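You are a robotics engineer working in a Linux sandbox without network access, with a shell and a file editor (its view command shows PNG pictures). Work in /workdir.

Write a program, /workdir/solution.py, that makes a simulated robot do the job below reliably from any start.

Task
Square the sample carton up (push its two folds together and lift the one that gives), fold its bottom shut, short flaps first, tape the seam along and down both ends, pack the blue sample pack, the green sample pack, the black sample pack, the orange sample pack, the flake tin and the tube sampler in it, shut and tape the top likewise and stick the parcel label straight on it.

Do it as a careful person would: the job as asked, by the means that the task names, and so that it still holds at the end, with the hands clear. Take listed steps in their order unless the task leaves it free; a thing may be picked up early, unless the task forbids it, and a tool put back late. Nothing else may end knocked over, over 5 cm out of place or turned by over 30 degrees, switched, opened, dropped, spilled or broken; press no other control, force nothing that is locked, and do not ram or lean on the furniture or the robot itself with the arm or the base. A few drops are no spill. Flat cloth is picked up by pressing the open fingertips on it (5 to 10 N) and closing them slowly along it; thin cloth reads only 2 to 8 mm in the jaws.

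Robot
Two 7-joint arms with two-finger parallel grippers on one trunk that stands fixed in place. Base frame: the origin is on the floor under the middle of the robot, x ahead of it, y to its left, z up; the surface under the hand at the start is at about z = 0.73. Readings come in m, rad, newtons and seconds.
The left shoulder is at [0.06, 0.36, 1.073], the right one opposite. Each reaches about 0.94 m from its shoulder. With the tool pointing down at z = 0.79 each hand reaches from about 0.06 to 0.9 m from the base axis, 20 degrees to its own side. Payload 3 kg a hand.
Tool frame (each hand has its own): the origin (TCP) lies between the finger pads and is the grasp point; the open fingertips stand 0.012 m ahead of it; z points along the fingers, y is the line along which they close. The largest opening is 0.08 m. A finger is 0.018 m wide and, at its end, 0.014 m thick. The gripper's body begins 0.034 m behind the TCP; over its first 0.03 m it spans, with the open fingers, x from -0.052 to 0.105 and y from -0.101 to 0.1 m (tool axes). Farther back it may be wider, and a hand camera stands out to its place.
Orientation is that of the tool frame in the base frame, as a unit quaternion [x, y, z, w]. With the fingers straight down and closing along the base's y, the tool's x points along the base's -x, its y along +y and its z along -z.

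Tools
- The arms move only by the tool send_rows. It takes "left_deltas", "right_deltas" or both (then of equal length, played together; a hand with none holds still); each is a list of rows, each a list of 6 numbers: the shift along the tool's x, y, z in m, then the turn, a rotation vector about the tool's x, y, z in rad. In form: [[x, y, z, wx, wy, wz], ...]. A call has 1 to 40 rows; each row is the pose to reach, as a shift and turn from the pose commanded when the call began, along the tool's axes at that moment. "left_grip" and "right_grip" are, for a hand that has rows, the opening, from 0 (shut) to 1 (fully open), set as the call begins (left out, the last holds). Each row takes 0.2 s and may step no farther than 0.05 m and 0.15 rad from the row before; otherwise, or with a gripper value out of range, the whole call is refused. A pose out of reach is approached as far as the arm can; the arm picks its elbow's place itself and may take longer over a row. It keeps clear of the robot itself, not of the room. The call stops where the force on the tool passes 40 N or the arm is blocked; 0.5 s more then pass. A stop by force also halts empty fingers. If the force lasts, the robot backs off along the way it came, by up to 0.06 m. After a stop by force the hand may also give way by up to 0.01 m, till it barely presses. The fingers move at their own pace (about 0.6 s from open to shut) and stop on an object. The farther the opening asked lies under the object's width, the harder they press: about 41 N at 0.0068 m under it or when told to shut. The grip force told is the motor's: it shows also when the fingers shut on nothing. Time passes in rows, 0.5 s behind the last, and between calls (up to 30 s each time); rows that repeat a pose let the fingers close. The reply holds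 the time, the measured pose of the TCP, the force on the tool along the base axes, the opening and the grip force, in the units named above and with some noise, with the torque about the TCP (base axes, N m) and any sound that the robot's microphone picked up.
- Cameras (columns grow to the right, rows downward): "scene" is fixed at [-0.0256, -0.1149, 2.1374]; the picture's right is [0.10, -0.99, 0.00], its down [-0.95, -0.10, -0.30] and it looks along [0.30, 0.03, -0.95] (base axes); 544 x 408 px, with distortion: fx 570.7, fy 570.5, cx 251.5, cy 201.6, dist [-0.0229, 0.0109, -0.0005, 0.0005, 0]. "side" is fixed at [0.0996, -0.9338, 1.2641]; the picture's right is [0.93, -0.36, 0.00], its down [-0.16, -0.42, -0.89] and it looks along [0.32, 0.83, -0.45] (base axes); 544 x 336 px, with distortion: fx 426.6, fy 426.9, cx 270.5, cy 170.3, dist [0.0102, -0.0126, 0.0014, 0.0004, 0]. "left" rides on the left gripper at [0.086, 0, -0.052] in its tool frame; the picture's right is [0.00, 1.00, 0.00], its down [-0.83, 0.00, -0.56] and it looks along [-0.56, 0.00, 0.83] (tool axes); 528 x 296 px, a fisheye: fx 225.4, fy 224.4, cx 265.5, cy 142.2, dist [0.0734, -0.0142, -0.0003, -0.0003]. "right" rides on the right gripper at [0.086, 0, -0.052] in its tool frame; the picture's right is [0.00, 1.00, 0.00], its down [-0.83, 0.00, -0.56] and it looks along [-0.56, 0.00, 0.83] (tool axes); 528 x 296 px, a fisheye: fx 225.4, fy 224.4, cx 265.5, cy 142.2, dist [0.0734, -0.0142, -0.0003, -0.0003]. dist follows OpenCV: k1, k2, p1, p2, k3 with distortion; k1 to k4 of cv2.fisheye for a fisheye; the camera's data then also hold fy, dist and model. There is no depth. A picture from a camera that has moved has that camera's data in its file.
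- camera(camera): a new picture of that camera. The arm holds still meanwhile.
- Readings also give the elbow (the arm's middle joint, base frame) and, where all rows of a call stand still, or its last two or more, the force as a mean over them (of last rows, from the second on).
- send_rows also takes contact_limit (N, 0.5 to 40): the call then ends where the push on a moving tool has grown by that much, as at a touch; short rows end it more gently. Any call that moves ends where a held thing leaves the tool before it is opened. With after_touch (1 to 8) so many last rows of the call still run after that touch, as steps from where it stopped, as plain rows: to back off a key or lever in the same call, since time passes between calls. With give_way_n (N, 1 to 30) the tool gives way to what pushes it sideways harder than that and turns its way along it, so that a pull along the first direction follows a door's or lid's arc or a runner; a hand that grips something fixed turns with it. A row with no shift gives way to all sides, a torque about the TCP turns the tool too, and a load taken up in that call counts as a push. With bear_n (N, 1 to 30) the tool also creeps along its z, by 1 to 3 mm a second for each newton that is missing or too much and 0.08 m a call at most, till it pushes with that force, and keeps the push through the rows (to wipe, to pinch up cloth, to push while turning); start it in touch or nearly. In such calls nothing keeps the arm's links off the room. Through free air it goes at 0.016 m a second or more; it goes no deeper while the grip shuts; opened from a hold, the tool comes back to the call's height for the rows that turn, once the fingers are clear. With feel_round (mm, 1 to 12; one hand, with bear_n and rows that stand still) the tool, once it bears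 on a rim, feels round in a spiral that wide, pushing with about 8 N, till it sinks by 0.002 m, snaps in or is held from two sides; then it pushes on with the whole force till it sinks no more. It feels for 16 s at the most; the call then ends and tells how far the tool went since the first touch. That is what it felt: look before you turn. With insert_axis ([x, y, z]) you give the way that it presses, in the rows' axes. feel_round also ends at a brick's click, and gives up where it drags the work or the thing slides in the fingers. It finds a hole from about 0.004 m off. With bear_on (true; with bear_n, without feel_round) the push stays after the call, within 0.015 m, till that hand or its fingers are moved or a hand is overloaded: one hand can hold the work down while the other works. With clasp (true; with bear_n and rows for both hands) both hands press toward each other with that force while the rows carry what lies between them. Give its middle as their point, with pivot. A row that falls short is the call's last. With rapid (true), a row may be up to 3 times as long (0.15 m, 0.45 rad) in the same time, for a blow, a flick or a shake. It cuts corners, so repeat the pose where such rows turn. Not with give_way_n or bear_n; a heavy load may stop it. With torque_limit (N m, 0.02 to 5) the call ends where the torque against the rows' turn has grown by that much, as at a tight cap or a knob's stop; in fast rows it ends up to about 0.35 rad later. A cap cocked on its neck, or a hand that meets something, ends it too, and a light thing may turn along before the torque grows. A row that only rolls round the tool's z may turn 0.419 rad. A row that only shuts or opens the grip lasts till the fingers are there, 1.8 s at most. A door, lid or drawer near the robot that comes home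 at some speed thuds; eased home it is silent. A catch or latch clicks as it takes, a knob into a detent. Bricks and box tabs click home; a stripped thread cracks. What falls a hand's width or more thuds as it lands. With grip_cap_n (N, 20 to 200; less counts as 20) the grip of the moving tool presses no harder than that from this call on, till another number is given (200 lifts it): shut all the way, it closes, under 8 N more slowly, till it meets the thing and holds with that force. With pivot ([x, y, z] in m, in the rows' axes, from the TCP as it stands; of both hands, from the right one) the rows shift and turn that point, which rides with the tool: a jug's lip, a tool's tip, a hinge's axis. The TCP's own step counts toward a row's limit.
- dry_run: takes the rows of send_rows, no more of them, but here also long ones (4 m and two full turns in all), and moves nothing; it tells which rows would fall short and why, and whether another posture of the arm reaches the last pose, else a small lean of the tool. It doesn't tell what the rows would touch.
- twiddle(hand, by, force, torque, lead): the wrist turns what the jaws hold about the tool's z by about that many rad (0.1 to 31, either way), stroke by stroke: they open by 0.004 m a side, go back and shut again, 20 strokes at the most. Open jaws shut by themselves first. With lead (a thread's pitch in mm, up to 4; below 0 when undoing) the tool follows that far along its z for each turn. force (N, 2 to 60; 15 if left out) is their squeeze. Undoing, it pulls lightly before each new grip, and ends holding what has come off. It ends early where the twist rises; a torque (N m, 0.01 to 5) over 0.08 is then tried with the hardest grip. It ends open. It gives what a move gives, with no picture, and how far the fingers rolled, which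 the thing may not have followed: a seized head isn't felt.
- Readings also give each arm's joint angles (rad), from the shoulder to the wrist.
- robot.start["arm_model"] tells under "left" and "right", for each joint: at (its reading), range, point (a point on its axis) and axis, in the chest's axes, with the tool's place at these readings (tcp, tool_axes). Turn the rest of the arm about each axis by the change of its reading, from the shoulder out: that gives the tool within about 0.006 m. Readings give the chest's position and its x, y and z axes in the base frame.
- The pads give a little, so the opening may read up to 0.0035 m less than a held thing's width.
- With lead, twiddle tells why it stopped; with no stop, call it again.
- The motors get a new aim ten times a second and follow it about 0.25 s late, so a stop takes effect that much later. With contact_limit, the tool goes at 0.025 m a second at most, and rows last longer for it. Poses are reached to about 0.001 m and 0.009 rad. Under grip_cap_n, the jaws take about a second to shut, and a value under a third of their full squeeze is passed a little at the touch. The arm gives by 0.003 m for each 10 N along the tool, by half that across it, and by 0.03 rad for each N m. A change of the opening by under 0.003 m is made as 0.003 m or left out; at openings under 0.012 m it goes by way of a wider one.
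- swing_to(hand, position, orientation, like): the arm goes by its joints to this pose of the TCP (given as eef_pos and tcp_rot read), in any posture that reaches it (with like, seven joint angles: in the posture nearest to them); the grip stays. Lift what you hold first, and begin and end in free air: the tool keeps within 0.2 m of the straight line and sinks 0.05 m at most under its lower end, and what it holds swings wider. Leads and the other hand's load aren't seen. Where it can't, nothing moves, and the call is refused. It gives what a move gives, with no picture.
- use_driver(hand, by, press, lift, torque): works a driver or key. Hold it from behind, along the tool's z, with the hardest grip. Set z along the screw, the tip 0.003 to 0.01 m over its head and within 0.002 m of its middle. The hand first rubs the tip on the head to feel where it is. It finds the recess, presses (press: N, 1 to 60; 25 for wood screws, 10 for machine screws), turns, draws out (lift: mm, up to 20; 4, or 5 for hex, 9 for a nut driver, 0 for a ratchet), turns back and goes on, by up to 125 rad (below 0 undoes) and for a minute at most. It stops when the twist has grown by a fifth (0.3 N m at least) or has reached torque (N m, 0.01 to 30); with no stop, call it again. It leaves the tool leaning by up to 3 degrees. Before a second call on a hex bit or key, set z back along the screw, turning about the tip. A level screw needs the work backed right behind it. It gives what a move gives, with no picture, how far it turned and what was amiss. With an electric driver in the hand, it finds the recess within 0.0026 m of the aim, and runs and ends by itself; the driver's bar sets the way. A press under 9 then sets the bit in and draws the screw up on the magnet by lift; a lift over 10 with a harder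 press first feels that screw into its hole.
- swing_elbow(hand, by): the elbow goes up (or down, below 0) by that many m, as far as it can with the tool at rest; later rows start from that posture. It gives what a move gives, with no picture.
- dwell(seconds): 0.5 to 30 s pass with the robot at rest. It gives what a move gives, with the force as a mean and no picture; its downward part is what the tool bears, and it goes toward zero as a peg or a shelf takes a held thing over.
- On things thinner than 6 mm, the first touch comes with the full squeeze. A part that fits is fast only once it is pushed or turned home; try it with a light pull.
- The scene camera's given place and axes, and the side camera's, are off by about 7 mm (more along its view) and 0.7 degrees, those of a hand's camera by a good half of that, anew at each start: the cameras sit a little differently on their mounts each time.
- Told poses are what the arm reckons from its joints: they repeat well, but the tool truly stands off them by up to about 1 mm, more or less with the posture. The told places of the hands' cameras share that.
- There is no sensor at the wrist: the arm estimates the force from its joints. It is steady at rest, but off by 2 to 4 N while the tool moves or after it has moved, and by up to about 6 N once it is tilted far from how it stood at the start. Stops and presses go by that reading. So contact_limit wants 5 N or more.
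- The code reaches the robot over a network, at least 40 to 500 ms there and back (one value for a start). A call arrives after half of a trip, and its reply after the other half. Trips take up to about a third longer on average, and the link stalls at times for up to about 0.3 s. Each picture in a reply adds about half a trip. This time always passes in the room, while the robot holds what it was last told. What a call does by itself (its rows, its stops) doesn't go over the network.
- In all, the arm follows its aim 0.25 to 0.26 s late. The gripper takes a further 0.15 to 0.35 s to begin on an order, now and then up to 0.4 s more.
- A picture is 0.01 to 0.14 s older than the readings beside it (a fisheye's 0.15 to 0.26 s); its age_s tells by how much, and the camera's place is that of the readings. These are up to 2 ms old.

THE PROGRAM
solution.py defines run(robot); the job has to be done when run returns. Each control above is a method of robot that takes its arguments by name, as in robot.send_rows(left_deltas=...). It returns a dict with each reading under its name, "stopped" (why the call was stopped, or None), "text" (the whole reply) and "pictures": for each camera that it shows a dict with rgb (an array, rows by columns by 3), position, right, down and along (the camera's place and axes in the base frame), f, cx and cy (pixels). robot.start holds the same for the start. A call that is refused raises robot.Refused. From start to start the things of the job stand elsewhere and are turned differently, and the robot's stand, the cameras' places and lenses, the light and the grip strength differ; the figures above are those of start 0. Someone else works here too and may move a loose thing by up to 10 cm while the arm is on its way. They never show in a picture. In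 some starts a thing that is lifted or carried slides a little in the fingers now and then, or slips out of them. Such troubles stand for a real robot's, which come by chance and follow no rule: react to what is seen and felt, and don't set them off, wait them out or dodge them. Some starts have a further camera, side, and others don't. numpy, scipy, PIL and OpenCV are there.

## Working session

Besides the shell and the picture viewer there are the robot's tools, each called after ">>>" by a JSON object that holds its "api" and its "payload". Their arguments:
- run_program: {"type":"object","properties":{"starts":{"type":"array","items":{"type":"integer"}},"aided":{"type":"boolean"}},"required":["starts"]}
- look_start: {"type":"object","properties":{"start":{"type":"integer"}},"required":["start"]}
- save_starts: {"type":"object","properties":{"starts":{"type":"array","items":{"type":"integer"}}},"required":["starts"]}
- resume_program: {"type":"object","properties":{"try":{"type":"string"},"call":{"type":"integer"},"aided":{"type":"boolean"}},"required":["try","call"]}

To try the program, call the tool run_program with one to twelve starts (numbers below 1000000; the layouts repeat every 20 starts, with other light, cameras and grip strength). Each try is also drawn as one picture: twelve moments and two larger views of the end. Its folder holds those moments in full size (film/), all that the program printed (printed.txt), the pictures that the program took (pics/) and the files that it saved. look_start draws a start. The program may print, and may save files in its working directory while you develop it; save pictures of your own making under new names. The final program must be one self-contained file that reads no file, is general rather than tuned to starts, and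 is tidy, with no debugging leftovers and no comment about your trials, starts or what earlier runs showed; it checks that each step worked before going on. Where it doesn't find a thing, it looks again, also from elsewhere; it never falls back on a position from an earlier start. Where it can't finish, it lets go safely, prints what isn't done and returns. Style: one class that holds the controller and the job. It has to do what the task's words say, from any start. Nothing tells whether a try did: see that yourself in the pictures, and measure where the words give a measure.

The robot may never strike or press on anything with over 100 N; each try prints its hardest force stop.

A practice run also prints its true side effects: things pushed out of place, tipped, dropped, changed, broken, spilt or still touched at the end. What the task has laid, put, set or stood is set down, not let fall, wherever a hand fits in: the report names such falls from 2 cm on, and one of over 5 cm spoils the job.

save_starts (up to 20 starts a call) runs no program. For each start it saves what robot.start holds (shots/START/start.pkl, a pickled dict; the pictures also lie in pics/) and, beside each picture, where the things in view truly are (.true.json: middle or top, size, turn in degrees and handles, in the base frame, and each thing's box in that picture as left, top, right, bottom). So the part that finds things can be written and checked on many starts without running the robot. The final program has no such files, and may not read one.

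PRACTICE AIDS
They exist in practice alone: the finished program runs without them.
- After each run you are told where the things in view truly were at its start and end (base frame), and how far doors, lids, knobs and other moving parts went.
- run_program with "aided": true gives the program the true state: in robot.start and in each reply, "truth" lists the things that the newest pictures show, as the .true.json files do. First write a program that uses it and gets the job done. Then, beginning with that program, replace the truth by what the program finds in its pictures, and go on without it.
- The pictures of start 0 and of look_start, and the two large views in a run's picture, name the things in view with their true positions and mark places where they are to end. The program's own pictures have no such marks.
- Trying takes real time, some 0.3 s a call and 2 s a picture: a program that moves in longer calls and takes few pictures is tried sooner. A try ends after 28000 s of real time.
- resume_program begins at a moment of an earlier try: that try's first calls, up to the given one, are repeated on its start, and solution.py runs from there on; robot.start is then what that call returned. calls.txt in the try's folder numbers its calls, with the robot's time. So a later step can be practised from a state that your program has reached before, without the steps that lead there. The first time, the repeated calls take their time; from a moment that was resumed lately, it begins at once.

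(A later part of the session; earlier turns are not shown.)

View /workdir/v/all0.png

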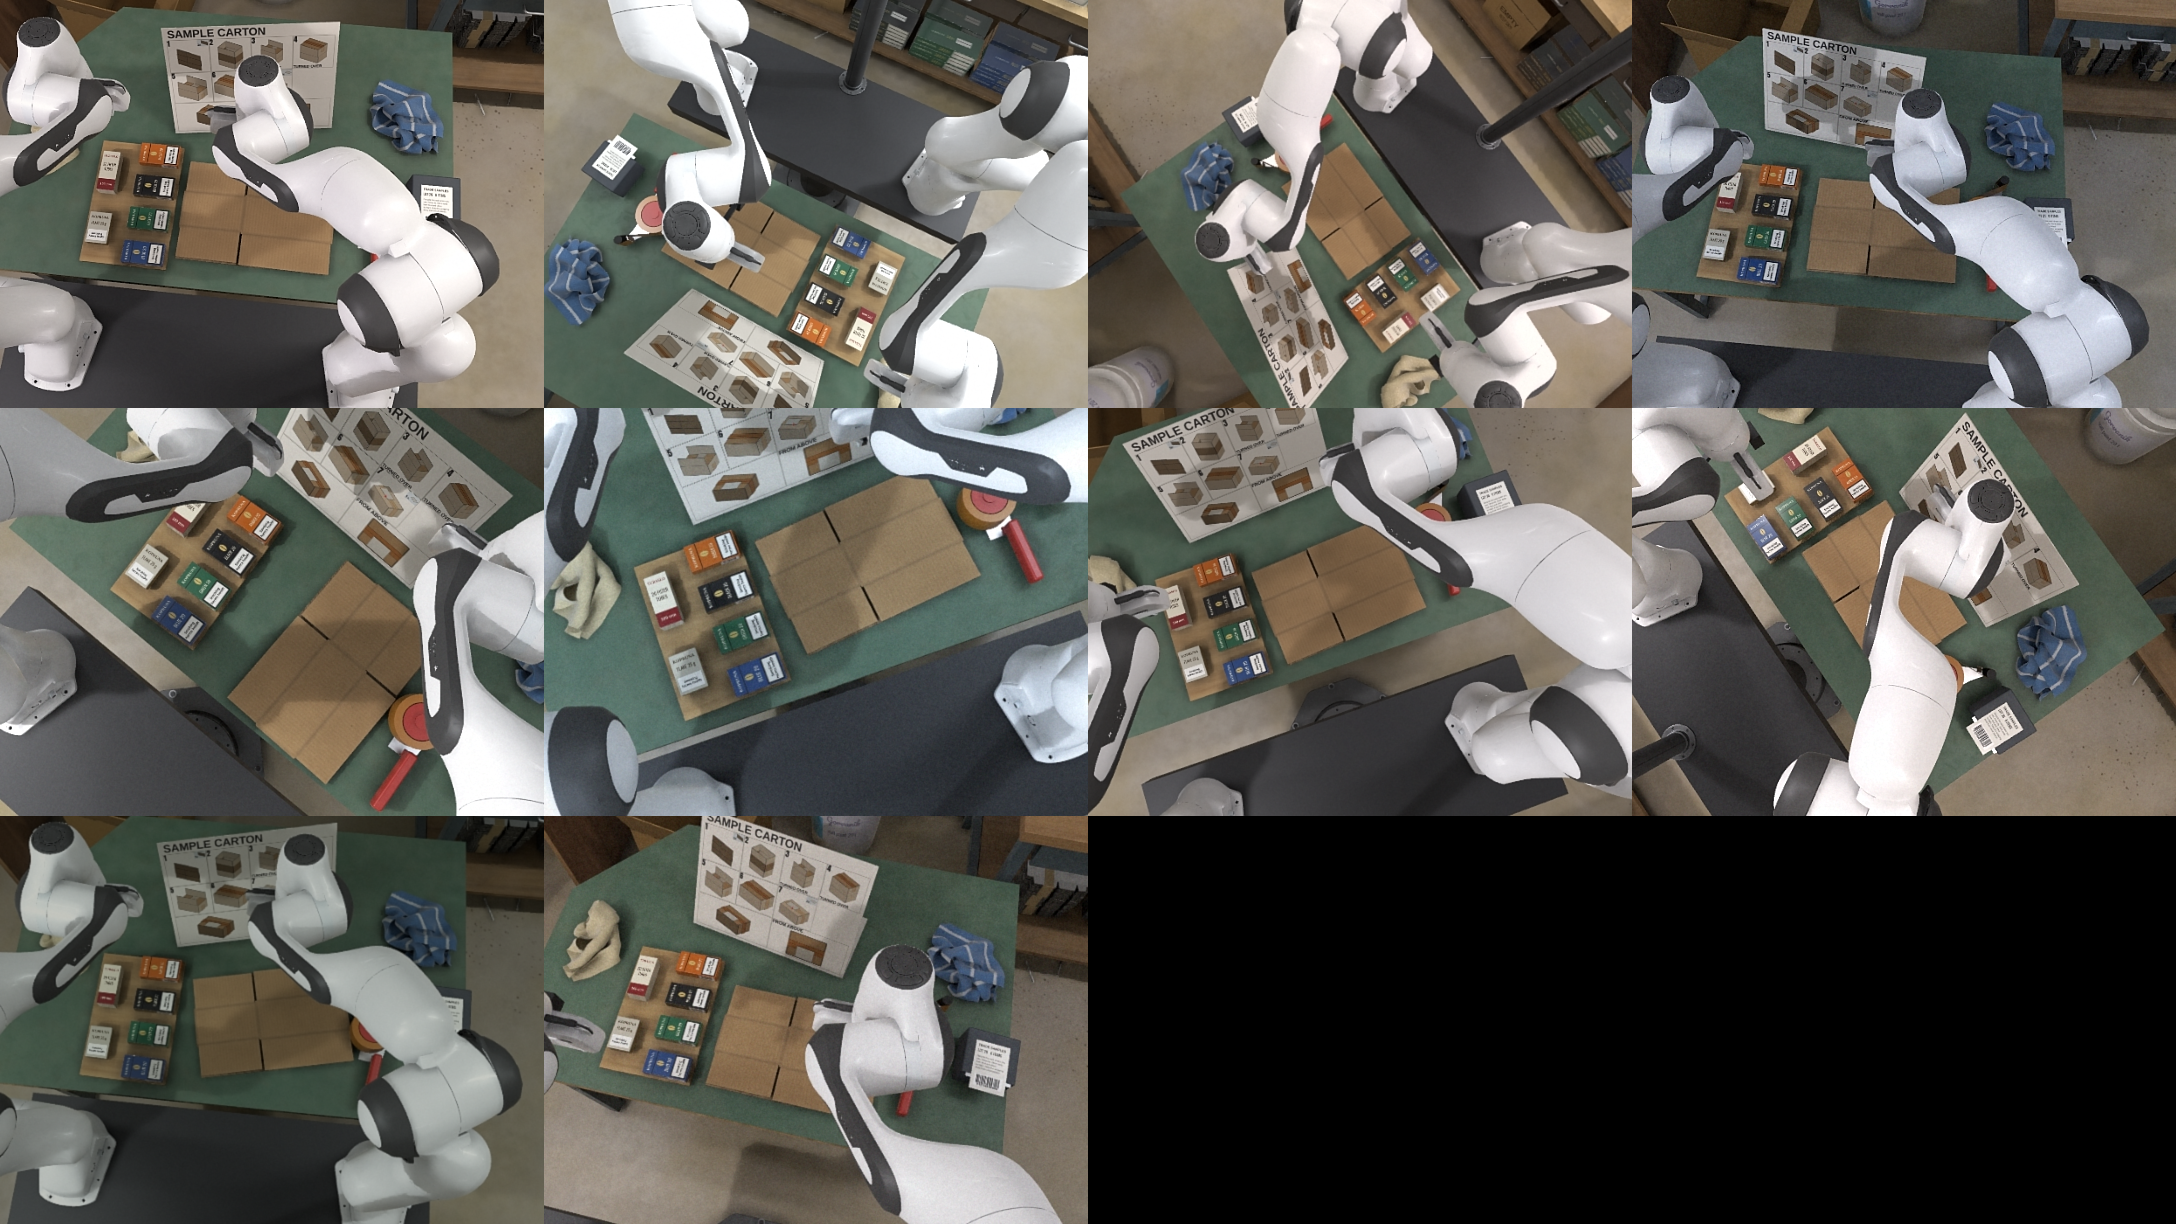

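View /workdir/v/all1.png

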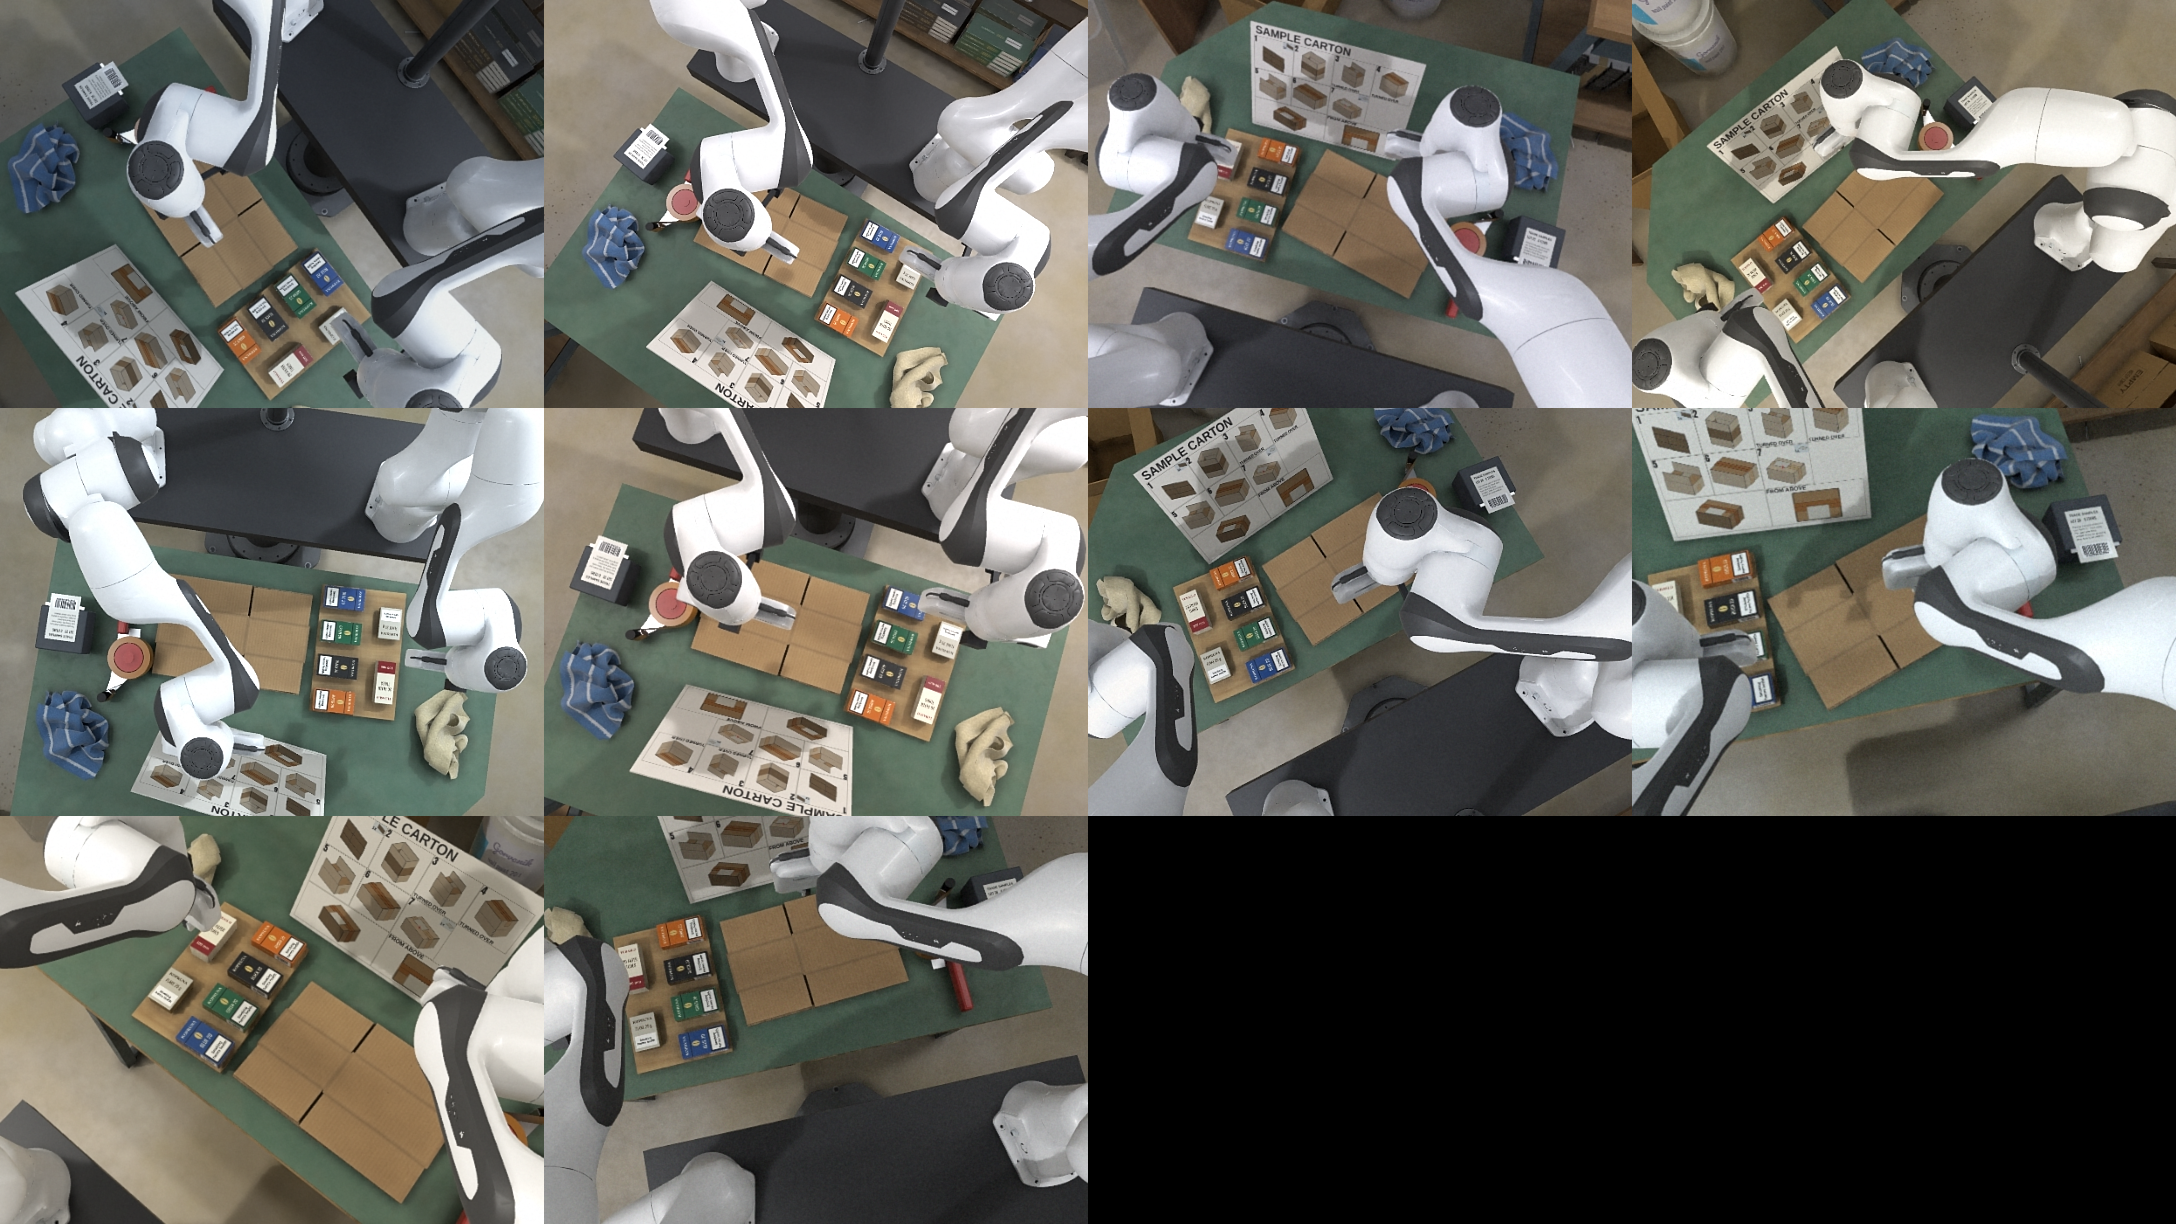

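```bash
mkdir -p /workdir/dev && cd /workdir/dev && cat > base.py <<'E'
import numpy as np, cv2, json, pickle, time
from scipy.spatial.transform import Rotation as Rot
np.set_printoptions(precision=4, suppress=True, linewidth=200)
X,Y,Z=np.eye(3)
def V(*a): return np.array(a,float)
def unit(v):
    v=np.asarray(v,float); return v/np.linalg.norm(v)
def rot(axis,deg): return Rot.from_rotvec(unit(axis)*np.radians(deg)).as_matrix()
def rv(R): return Rot.from_matrix(R).as_rotvec()
def frame(z,x=None,y=None):
    z=unit(z)
    if x is not None:
        x=np.asarray(x,float); x=unit(x-z*(x@z)); y=np.cross(z,x)
    else:
        y=np.asarray(y,float); y=unit(y-z*(y@z)); x=np.cross(y,z)
    return np.column_stack([x,y,z])
DOWN=frame(-Z,x=-X)
CAM_P=V(0.086,0,-0.052); CAM_R=np.column_stack([[0,1,0],[-0.828,0,-0.5607],[-0.5607,0,0.828]])
class B:
    def __init__(s,robot):
        s.r=robot; s.last=robot.start; s.cmd={}; s.n=0; s.truth={}
        for h in('left','right'): s.sync(h)
        s.take(robot.start)
    def take(s,o):
        s.last=o
        for t in (o.get('truth') or []):
            if isinstance(t,dict): s.truth[t['name']]=t
        return o
    def pose(s,h): return np.array(s.last[h+'_eef_pos']),Rot.from_quat(s.last[h+'_tcp_rot']).as_matrix()
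    def force(s,h): return np.array(s.last[h+'_ft_force'])
    def sync(s,h): s.cmd[h]=s.pose(h)
    def path(s,h,way,step,turn):
        p,R=s.cmd[h]; out=[]
        for p1,R1 in way:
            p1=p if p1 is None else np.asarray(p1,float); R1=R if R1 is None else R1
            w=rv(R.T@R1); n=max(1,int(np.ceil(max(np.linalg.norm(p1-p)/step,np.linalg.norm(w)/turn)-1e-9)))
            out+=[(p+(p1-p)*k/n,R@Rot.from_rotvec(w*k/n).as_matrix()) for k in range(1,n+1)]
            p,R=p1,R1
        return out
    def play(s,paths,grips={},**kw):
        n=max(len(p) for p in paths.values())
        paths={h:p+[p[-1]]*(n-len(p)) for h,p in paths.items()}
        for i in range(0,n,40):
            a=dict(kw)
            for h,P in paths.items():
                p0,R0=s.cmd[h]
                a[h+'_deltas']=[[*map(float,R0.T@(p-p0)),*map(float,rv(R0.T@R))] for p,R in P[i:i+40]]
                if grips.get(h) is not None: a[h+'_grip']=float(grips[h])
            o=s.take(s.r.send_rows(**a))
            if o['stopped'] or 'bear_n' in kw or 'give_way_n' in kw:
                for h in paths: s.sync(h)
                if o['stopped']:
                    print('STOP',o['stopped']); return o
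            else:
                for h,P in paths.items(): s.cmd[h]=P[i:i+40][-1]
        return o
    def go(s,h,p=None,R=None,grip=None,step=0.04,turn=0.13,hold=0,**kw):
        P=s.path(h,[(p,R)],step,turn); return s.play({h:P+[P[-1]]*hold},{h:grip},**kw)
    def way(s,h,way,grip=None,step=0.04,turn=0.13,hold=0,**kw):
        P=s.path(h,way,step,turn); return s.play({h:P+[P[-1]]*hold},{h:grip},**kw)
    def both(s,wl,wr,gl=None,gr=None,step=0.04,turn=0.13,hold=0,**kw):
        P={'left':s.path('left',wl,step,turn),'right':s.path('right',wr,step,turn)}
        n=max(map(len,P.values()))+hold
        return s.play({h:p+[p[-1]]*(n-len(p)) for h,p in P.items()},{'left':gl,'right':gr},**kw)
    def grip(s,h,g,n=4,**kw): return s.play({h:[s.cmd[h]]*n},{h:g},**kw)
    def swing(s,h,p,R,**kw):
        o=s.take(s.r.swing_to(hand=h,position=[float(v) for v in p],orientation=[float(v) for v in Rot.from_matrix(R).as_quat()],**kw)); s.sync(h); return o
    def campose(s,eye,target,down):
        z=unit(np.subtract(target,eye)); C=frame(z,y=down); R=C@CAM_R.T
        u,_,vt=np.linalg.svd(R); R=u@vt
        return np.asarray(eye)-R@CAM_P,R
    def pic(s,c,name=None):
        o=s.take(s.r.camera(camera=c)); p=o['pictures'][c]; s.n+=1
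        pickle.dump({'pic':p,'read':{k:v for k,v in o.items() if k not in('pictures','text')}},open(f'p_{name or s.n}.pkl','wb'))
        cv2.imwrite(f'p_{name or s.n}.png',p['rgb'][...,::-1]); return p
    def rep(s,tag,hs=('left','right')):
        print(tag,'t=%.1f'%s.last['t'],*[f"| {h[0]} p{s.pose(h)[0]} err{(s.pose(h)[0]-s.cmd[h][0])*1000} {np.degrees(np.linalg.norm(rv(s.pose(h)[1].T@s.cmd[h][1]))):.1f}d F{s.force(h)} o{s.last[h+'_opening']:.4f}" for h in hs])
    def tr(s,*keys):
        print('  TR',[(n.replace('sample carton','c'),t.get('now',None) if 'now' in t else (t.get('centre',t.get('top')),t.get('yaw'),t.get('tilt'))) for n,t in s.truth.items() if any(k in n for k in keys)])
E
cat > mk.sh <<'E'
#!/bin/bash
cd /workdir/dev; cat base.py "$@" > ../solution.py; python3 -m py_compile ../solution.py
E
chmod +x mk.sh
cat > e1.py <<'E'
def run(robot):
    b=B(robot)
    print(robot.start.get('truth'))
    print([m for m in dir(robot) if not m.startswith('_')])
    o=b.go('right',V(0.45,-0.35,1.1)); print(o['text']); print(o.keys(), list(o.get('pictures',{})))
    def look(h,eye,tg,down,name):
        p,R=b.campose(V(*eye),V(*tg),V(*down)); print(name,p,R[:,2])
        b.go(h,p,R,hold=2); b.rep(name,[h]); b.pic(h,name)
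    look('right',(0.47,0.06,1.08),(0.68,0.06,0.9),(1,0,1),'leaf1')
    look('right',(0.46,-0.1,1.08),(0.68,-0.1,0.9),(1,0,1),'leaf2')
    look('right',(0.46,-0.03,0.98),(0.64,-0.03,0.79),(1,0,1),'leaf3')
    look('right',(0.38,-0.08,1.05),(0.38,-0.08,0.73),(1,0,0),'carton')
    look('right',(0.38,-0.35,0.97),(0.4,-0.35,0.73),(1,0,0),'gun0')
    look('right',(0.47,-0.35,0.92),(0.49,-0.35,0.73),(1,0,0),'gun1')
    look('right',(0.32,-0.35,0.92),(0.34,-0.35,0.73),(1,0,0),'gun2')
    look('right',(0.38,-0.51,0.98),(0.42,-0.51,0.8),(1,0,0),'lab0')
    look('right',(0.28,-0.51,0.94),(0.4,-0.51,0.8),(1,0,1),'lab1')
    b.go('right',V(0.45,-0.35,1.05),DOWN)
    look('right',(0.48,-0.47,0.94),(0.48,-0.33,0.76),(0,1,1),'gun3')
    b.go('right',V(0.45,-0.35,1.05),DOWN)
    look('right',(0.48,-0.18,0.90),(0.48,-0.33,0.76),(0,-1,1),'gun4')
    b.go('right',V(0.45,-0.35,1.05),DOWN)
    b.go('right',V(0.3,-0.65,1.1),DOWN)
    b.pic('scene','scene'); o=b.pic('side','side'); print(b.last['text'])
E
./mk.sh e1.py
```

```text
(no output)
```

>>> {"api": "run_program", "payload": {"starts": [0], "aided": true}}

```text
start 0: the program ran to its end; ended at 49 s after 29 calls; force stops 0; side effects: none; picture: runs/002_start0/film.png
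truly, at the start (base frame, m): sample carton middle [0.381, 0.001, 0.732], turned -91.0 degrees; sample pack middle [0.251, 0.193, 0.752], turned -1.0 degrees; sample carton inside top [0.336, 0.002, 0.813], turned -91.0 degrees; sample pack middle [0.339, 0.192, 0.752], turned -1.0 degrees; sample pack middle [0.427, 0.191, 0.752], turned -1.0 degrees; sample pack middle [0.515, 0.19, 0.752], turned -1.0 degrees; flake tin middle [0.304, 0.314, 0.753], turned -91.0 degrees; tube sampler middle [0.454, 0.313, 0.757], turned -91.0 degrees; parcel label middle [0.423, -0.515, 0.805], turned -90.0 degrees; sample carton back top flap middle [0.47, -0.16, 0.741], turned to 0.0 degrees (shut 90.0, open 0.0); sample carton front top flap middle [0.472, 0.0, 0.732], turned to 0.0 degrees (shut 90.0, open 0.0); sample carton left top flap middle [0.469, 0.035, 0.738], turned to 0.0 degrees (shut 90.0, open 0.0); sample carton back wall middle [0.378, -0.159, 0.741], turned to 178.0 degrees (shut 90.0, open 0.0); carton leaflet middle [0.714, -0.033, 0.863], turned -82.0 degrees; sample carton left wall middle [0.382, 0.036, 0.738], turned to 2.0 degrees (shut 90.0, open 0.0); sample carton right wall middle [0.378, -0.194, 0.735], turned to 2.0 degrees (shut 90.0, open 0.0)
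truly, at the end (base frame, m): sample carton middle [0.381, 0.001, 0.732], turned -91.0 degrees; sample pack middle [0.251, 0.193, 0.752], turned -1.0 degrees; sample carton inside top [0.336, 0.002, 0.813], turned -91.0 degrees; sample pack middle [0.339, 0.192, 0.752], turned -1.0 degrees; sample pack middle [0.427, 0.191, 0.752], turned -1.0 degrees; sample pack middle [0.515, 0.19, 0.752], turned -1.0 degrees; flake tin middle [0.304, 0.314, 0.753], turned -91.0 degrees; tube sampler middle [0.454, 0.313, 0.757], turned -91.0 degrees; parcel label middle [0.423, -0.515, 0.805], turned -90.0 degrees; sample board middle [0.384, 0.244, 0.735], turned -91.0 degrees; muslin middle [0.563, 0.49, 0.752], its own corners [[0.57, 0.526, 0.731], [0.663, 0.522, 0.75], [0.499, 0.49, 0.772], [0.429, 0.506, 0.735]], 20% lying open; label feeder middle [0.449, -0.515, 0.767], turned -90.0 degrees; sample carton left top flap middle [0.469, 0.035, 0.738], turned to 0.0 degrees (shut 90.0, open 0.0); sample carton left wall middle [0.382, 0.036, 0.738], turned to 2.0 degrees (shut 90.0, open 0.0); sample carton front top flap middle [0.472, 0.0, 0.732], turned to 0.0 degrees (shut 90.0, open 0.0); sample carton left bottom flap middle [0.294, 0.038, 0.738], turned to 0.0 degrees (shut 90.0, open 0.0)
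truly, parts that move: sample carton back top flap turns from 90 (shut) to 0 (open) degrees: 0 at the start, 0 to 0 on the way, 0 at the end; sample carton front top flap turns from 90 (shut) to 0 (open) degrees: 0 at the start, 0 to 0 on the way, 0 at the end; sample carton left top flap turns from 90 (shut) to 0 (open) degrees: 0 at the start, 0 to 0 on the way, 0 at the end; sample carton back wall turns from 90 (shut) to 0 (open) degrees: 178 at the start, 178 to 178 on the way, 178 at the end; sample carton left wall turns from 90 (shut) to 0 (open) degrees: 2 at the start, 2 to 2 on the way, 2 at the end; sample carton right wall turns from 90 (shut) to 0 (open) degrees: 2 at the start, 2 to 2 on the way, 2 at the end; sample carton back bottom flap turns from 90 (shut) to 0 (open) degrees: 0 at the start, 0 to 0 on the way, 0 at the end; sample carton right bottom flap turns from 90 (shut) to 0 (open) degrees: -0 at the start, -0 to -0 on the way, -0 at the end
rip_force: 0.1
right_joint angles: [0.264, -0.524, -0.213, 2.503, -0.112, 1.154, 0.122]
right_elbow: [-0.0211, -0.4, 1.3871]
right joints allow a turn about the tool's z of: [2.967, -4.712]
chest position: [0.0002, -0.0001, 1.073]
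chest axes: [[1.0, -0.0001, -0.0001], [0.0001, 1.0, -0.0001], [0.0001, 0.0001, 1.0]]
dict_keys(['stopped', 'text', 't', 'left_eef_pos', 'left_tcp_rot', 'left_ft_force', 'left_moment', 'left_opening', 'left_grip_force', 'left_joint angles', 'left_elbow', 'right_eef_pos', 'right_tcp_rot', 'right_ft_force', 'right_moment', 'right_opening', 'right_grip_force', 'right_joint angles', 'right_elbow', "right joints allow a turn about the tool's z of", 'chest position', 'chest axes', 'truth', 'pictures']) []
leaf1 [0.5667 0.06   1.0525] [ 0.2638  0.     -0.9646]
leaf1 t=5.7 | r p[0.5668 0.0601 1.0524] err[ 0.1296  0.1    -0.1258] 0.3d F[ 0.1 -0.8 -0.7] o0.0800
leaf2 [ 0.5573 -0.1     1.0547] [ 0.2858  0.     -0.9583]
leaf2 t=8.3 | r p[ 0.557  -0.1002  1.0542] err[-0.2741 -0.2    -0.5462] 0.3d F[0.1 0.1 0.4] o0.0800
leaf3 [ 0.5533 -0.03    0.9427] [ 0.1624  0.     -0.9867]
leaf3 t=10.8 | r p[ 0.5534 -0.0301  0.9431] err[ 0.0963 -0.1     0.442 ] 0.3d F[ 0.2 -0.6 -0.4] o0.0800
carton [ 0.4221 -0.08    0.9587] [-0.5607  0.     -0.828 ]
carton t=13.6 | r p[ 0.4218 -0.0803  0.9592] err[-0.2523 -0.3     0.4776] 0.1d F[-0.4 -0.6 -1.4] o0.0800
gun0 [ 0.4295 -0.35    0.8825] [-0.49    0.     -0.8717]
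gun0 t=16.9 | r p[ 0.4291 -0.3499  0.8823] err[-0.3872  0.1    -0.2299] 0.3d F[-0.8 -1.5 -1. ] o0.0800
gun1 [ 0.5214 -0.35    0.8336] [-0.4709  0.     -0.8822]
gun1 t=19.1 | r p[ 0.5209 -0.3506  0.8335] err[-0.4766 -0.6    -0.1261] 0.2d F[-1.9 -0.4  0.1] o0.0800
gun2 [ 0.3714 -0.35    0.8336] [-0.4709  0.     -0.8822]
gun2 t=21.5 | r p[ 0.371  -0.3497  0.8339] err[-0.3766  0.3     0.2739] 0.2d F[-0.5 -1.  -0.5] o0.0800
lab0 [ 0.4409 -0.51    0.9   ] [-0.3677  0.     -0.9299]
lab0 t=24.1 | r p[ 0.4406 -0.5104  0.9002] err[-0.2518 -0.4     0.1816] 0.3d F[-2.   0.  -0.7] o0.0800
lab1 [ 0.3713 -0.51    0.8981] [ 0.1131  0.     -0.9936]
lab1 t=26.6 | r p[ 0.3714 -0.5105  0.8987] err[ 0.0688 -0.5     0.6359] 0.4d F[ 0.   0.  -0.4] o0.0800
gun3 [ 0.48   -0.3808  0.8938] [ 0.      0.0658 -0.9978]
gun3 t=33.0 | r p[ 0.4796 -0.3807  0.8941] err[-0.4     0.0669  0.3326] 0.3d F[-0.6  0.3  0.3] o0.0800
gun4 [ 0.48   -0.2754  0.8685] [-0.     -0.2227 -0.9749]
gun4 t=41.6 | r p[ 0.4798 -0.2755  0.8686] err[-0.2    -0.078   0.1379] 0.3d F[-1.3 -0.9 -0.1] o0.0800
taken
```

```bash
cd /workdir; ls runs/002_start0 runs/002_start0/*/ | head -70; head -c 3500 runs/002_start0/printed.txt | tail -c 1500; cat runs/002_start0/calls.txt | head -8
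cat > dev/mont.py <<'E'
import sys,cv2,numpy as np
# mont.py out cols scale files...
out,cols,sc=sys.argv[1],int(sys.argv[2]),float(sys.argv[3])
ims=[cv2.imread(f) for f in sys.argv[4:]]
ims=[cv2.resize(i,None,fx=sc,fy=sc,interpolation=cv2.INTER_CUBIC if sc>1 else cv2.INTER_AREA) for i in ims]
h=max(i.shape[0] for i in ims); w=max(i.shape[1] for i in ims)
W=np.zeros((h*((len(ims)+cols-1)//cols),w*cols,3),np.uint8)
for k,i in enumerate(ims):
    cv2.putText(i,sys.argv[4+k].split('/')[-1][:-4],(4,14),0,0.5,(0,255,255),1)
    W[k//cols*h:k//cols*h+i.shape[0],k%cols*w:k%cols*w+i.shape[1]]=i
cv2.imwrite(out,W)
E
```

```text
runs/002_start0:
calls.txt
film
film.png
p_carton.pkl
p_carton.png
p_gun0.pkl
p_gun0.png
p_gun1.pkl
p_gun1.png
p_gun2.pkl
p_gun2.png
p_gun3.pkl
p_gun3.png
p_gun4.pkl
p_gun4.png
p_lab0.pkl
p_lab0.png
p_lab1.pkl
p_lab1.png
p_leaf1.pkl
p_leaf1.png
p_leaf2.pkl
p_leaf2.png
p_leaf3.pkl
p_leaf3.png
p_scene.pkl
p_scene.png
p_side.pkl
p_side.png
pics
printed.txt
solution.py

runs/002_start0/film/:
00_0s.png
01_6s.png
02_11s.png
03_17s.png
04_24s.png
05_29s.png
06_29s.png
07_37s.png
08_42s.png
09_48s.png
10_48s.png
11_49s.png

runs/002_start0/pics/:
000_left.json
000_left.png
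000_right.json
000_right.png
000_scene.json
000_scene.png
000_side.json
000_side.png
004_right.json
004_right.png
006_right.json
006_right.png
009_right.json
009_right.png
011_right.json
011_right.png
014_right.json
014_right.png
016_right.json
016_right.png
018_right.json
: 'turns', 'axis': [-1.0, 0.02, 0.0], 'pivot': [0.376, -0.273, 0.739], 'now': 178.0, 'shut_open': [90.0, 0.0]}, {'name': 'carton leaflet', 'centre': [0.714, -0.033, 0.863], 'size': [0.42, 0.193, 0.265], 'yaw': -82.0, 'tilt': 0, 'foot_top_z': [0.73, 0.995]}, {'name': 'sample carton left wall', 'centre': [0.382, 0.036, 0.738], 'moves': 'turns', 'axis': [-1.0, 0.02, 0.0], 'pivot': [0.38, -0.044, 0.739], 'now': 2.0, 'shut_open': [90.0, 0.0]}, {'name': 'sample carton right wall', 'centre': [0.378, -0.194, 0.735], 'moves': 'turns', 'axis': [-1.0, 0.02, 0.0], 'pivot': [0.379, -0.114, 0.733], 'now': 2.0, 'shut_open': [90.0, 0.0]}]
['Refused', 'start']
t: 2.3
left_eef_pos: [0.4923, 0.2951, 1.0492]
left_tcp_rot: [0.0, 1.0, 0.0, -0.001]
left_ft_force: [-1.5, -0.7, 0.8]
left_moment: [0.08, -0.14, 0.1]
left_opening: 0.08
left_grip_force: 0.0
left_joint angles: [0.059, -0.307, 0.087, 2.461, 0.031, 0.988, 0.126]
left_elbow: [0.042, 0.354, 1.399]
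right_eef_pos: [0.4495, -0.3496, 1.0996]
right_tcp_rot: [0.0, 1.0, 0.002, 0.0]
right_ft_force: [0.0, -1.3, 0.0]
right_moment: [0.36, 0.07, -0.06]
right_opening: 0.08
right_grip_force: 0.1
right_joint angles: [0.264, -0.524, -0.213, 2.503, -0.112, 1.154, 0.122]
right_elbow: [-0.0211, -0.4, 1.3871]
right joints allow a turn about the tool's z of: [2.967, -4.712]
chest position: [0.0002, -0.0001, 1.073]
chest axes: [[1.0, -0.0001, -0.0001], [0.0001, 1.0, -0.0001], [0.0001, 0.0001, 1.0]]
dict_keys(['stopped', 'text', 't', 'left_eef_pos', 'left_tcp_rot',1 2.3 s send_rows
2 5.7 s send_rows
3 6.0 s camera
4 8.3 s send_rows
5 8.7 s camera
6 10.8 s send_rows
7 11.1 s camera
8 13.6 s send_rows
```

```bash
cd /workdir/runs/002_start0; python3 - <<'E'
import cv2
for n in ['leaf1','leaf2','leaf3']:
    cv2.imwrite(f'r_{n}.png',cv2.rotate(cv2.imread(f'p_{n}.png'),cv2.ROTATE_180))
E
python3 ../../dev/mont.py ../../v/a.png 2 1.9 r_leaf1.png r_leaf2.png r_leaf3.png p_carton.png; python3 ../../dev/mont.py ../../v/b.png 2 1.9 p_gun0.png p_gun1.png p_gun2.png p_gun3.png p_gun4.png p_lab0.png p_lab1.png
```

```text
(no output)
```

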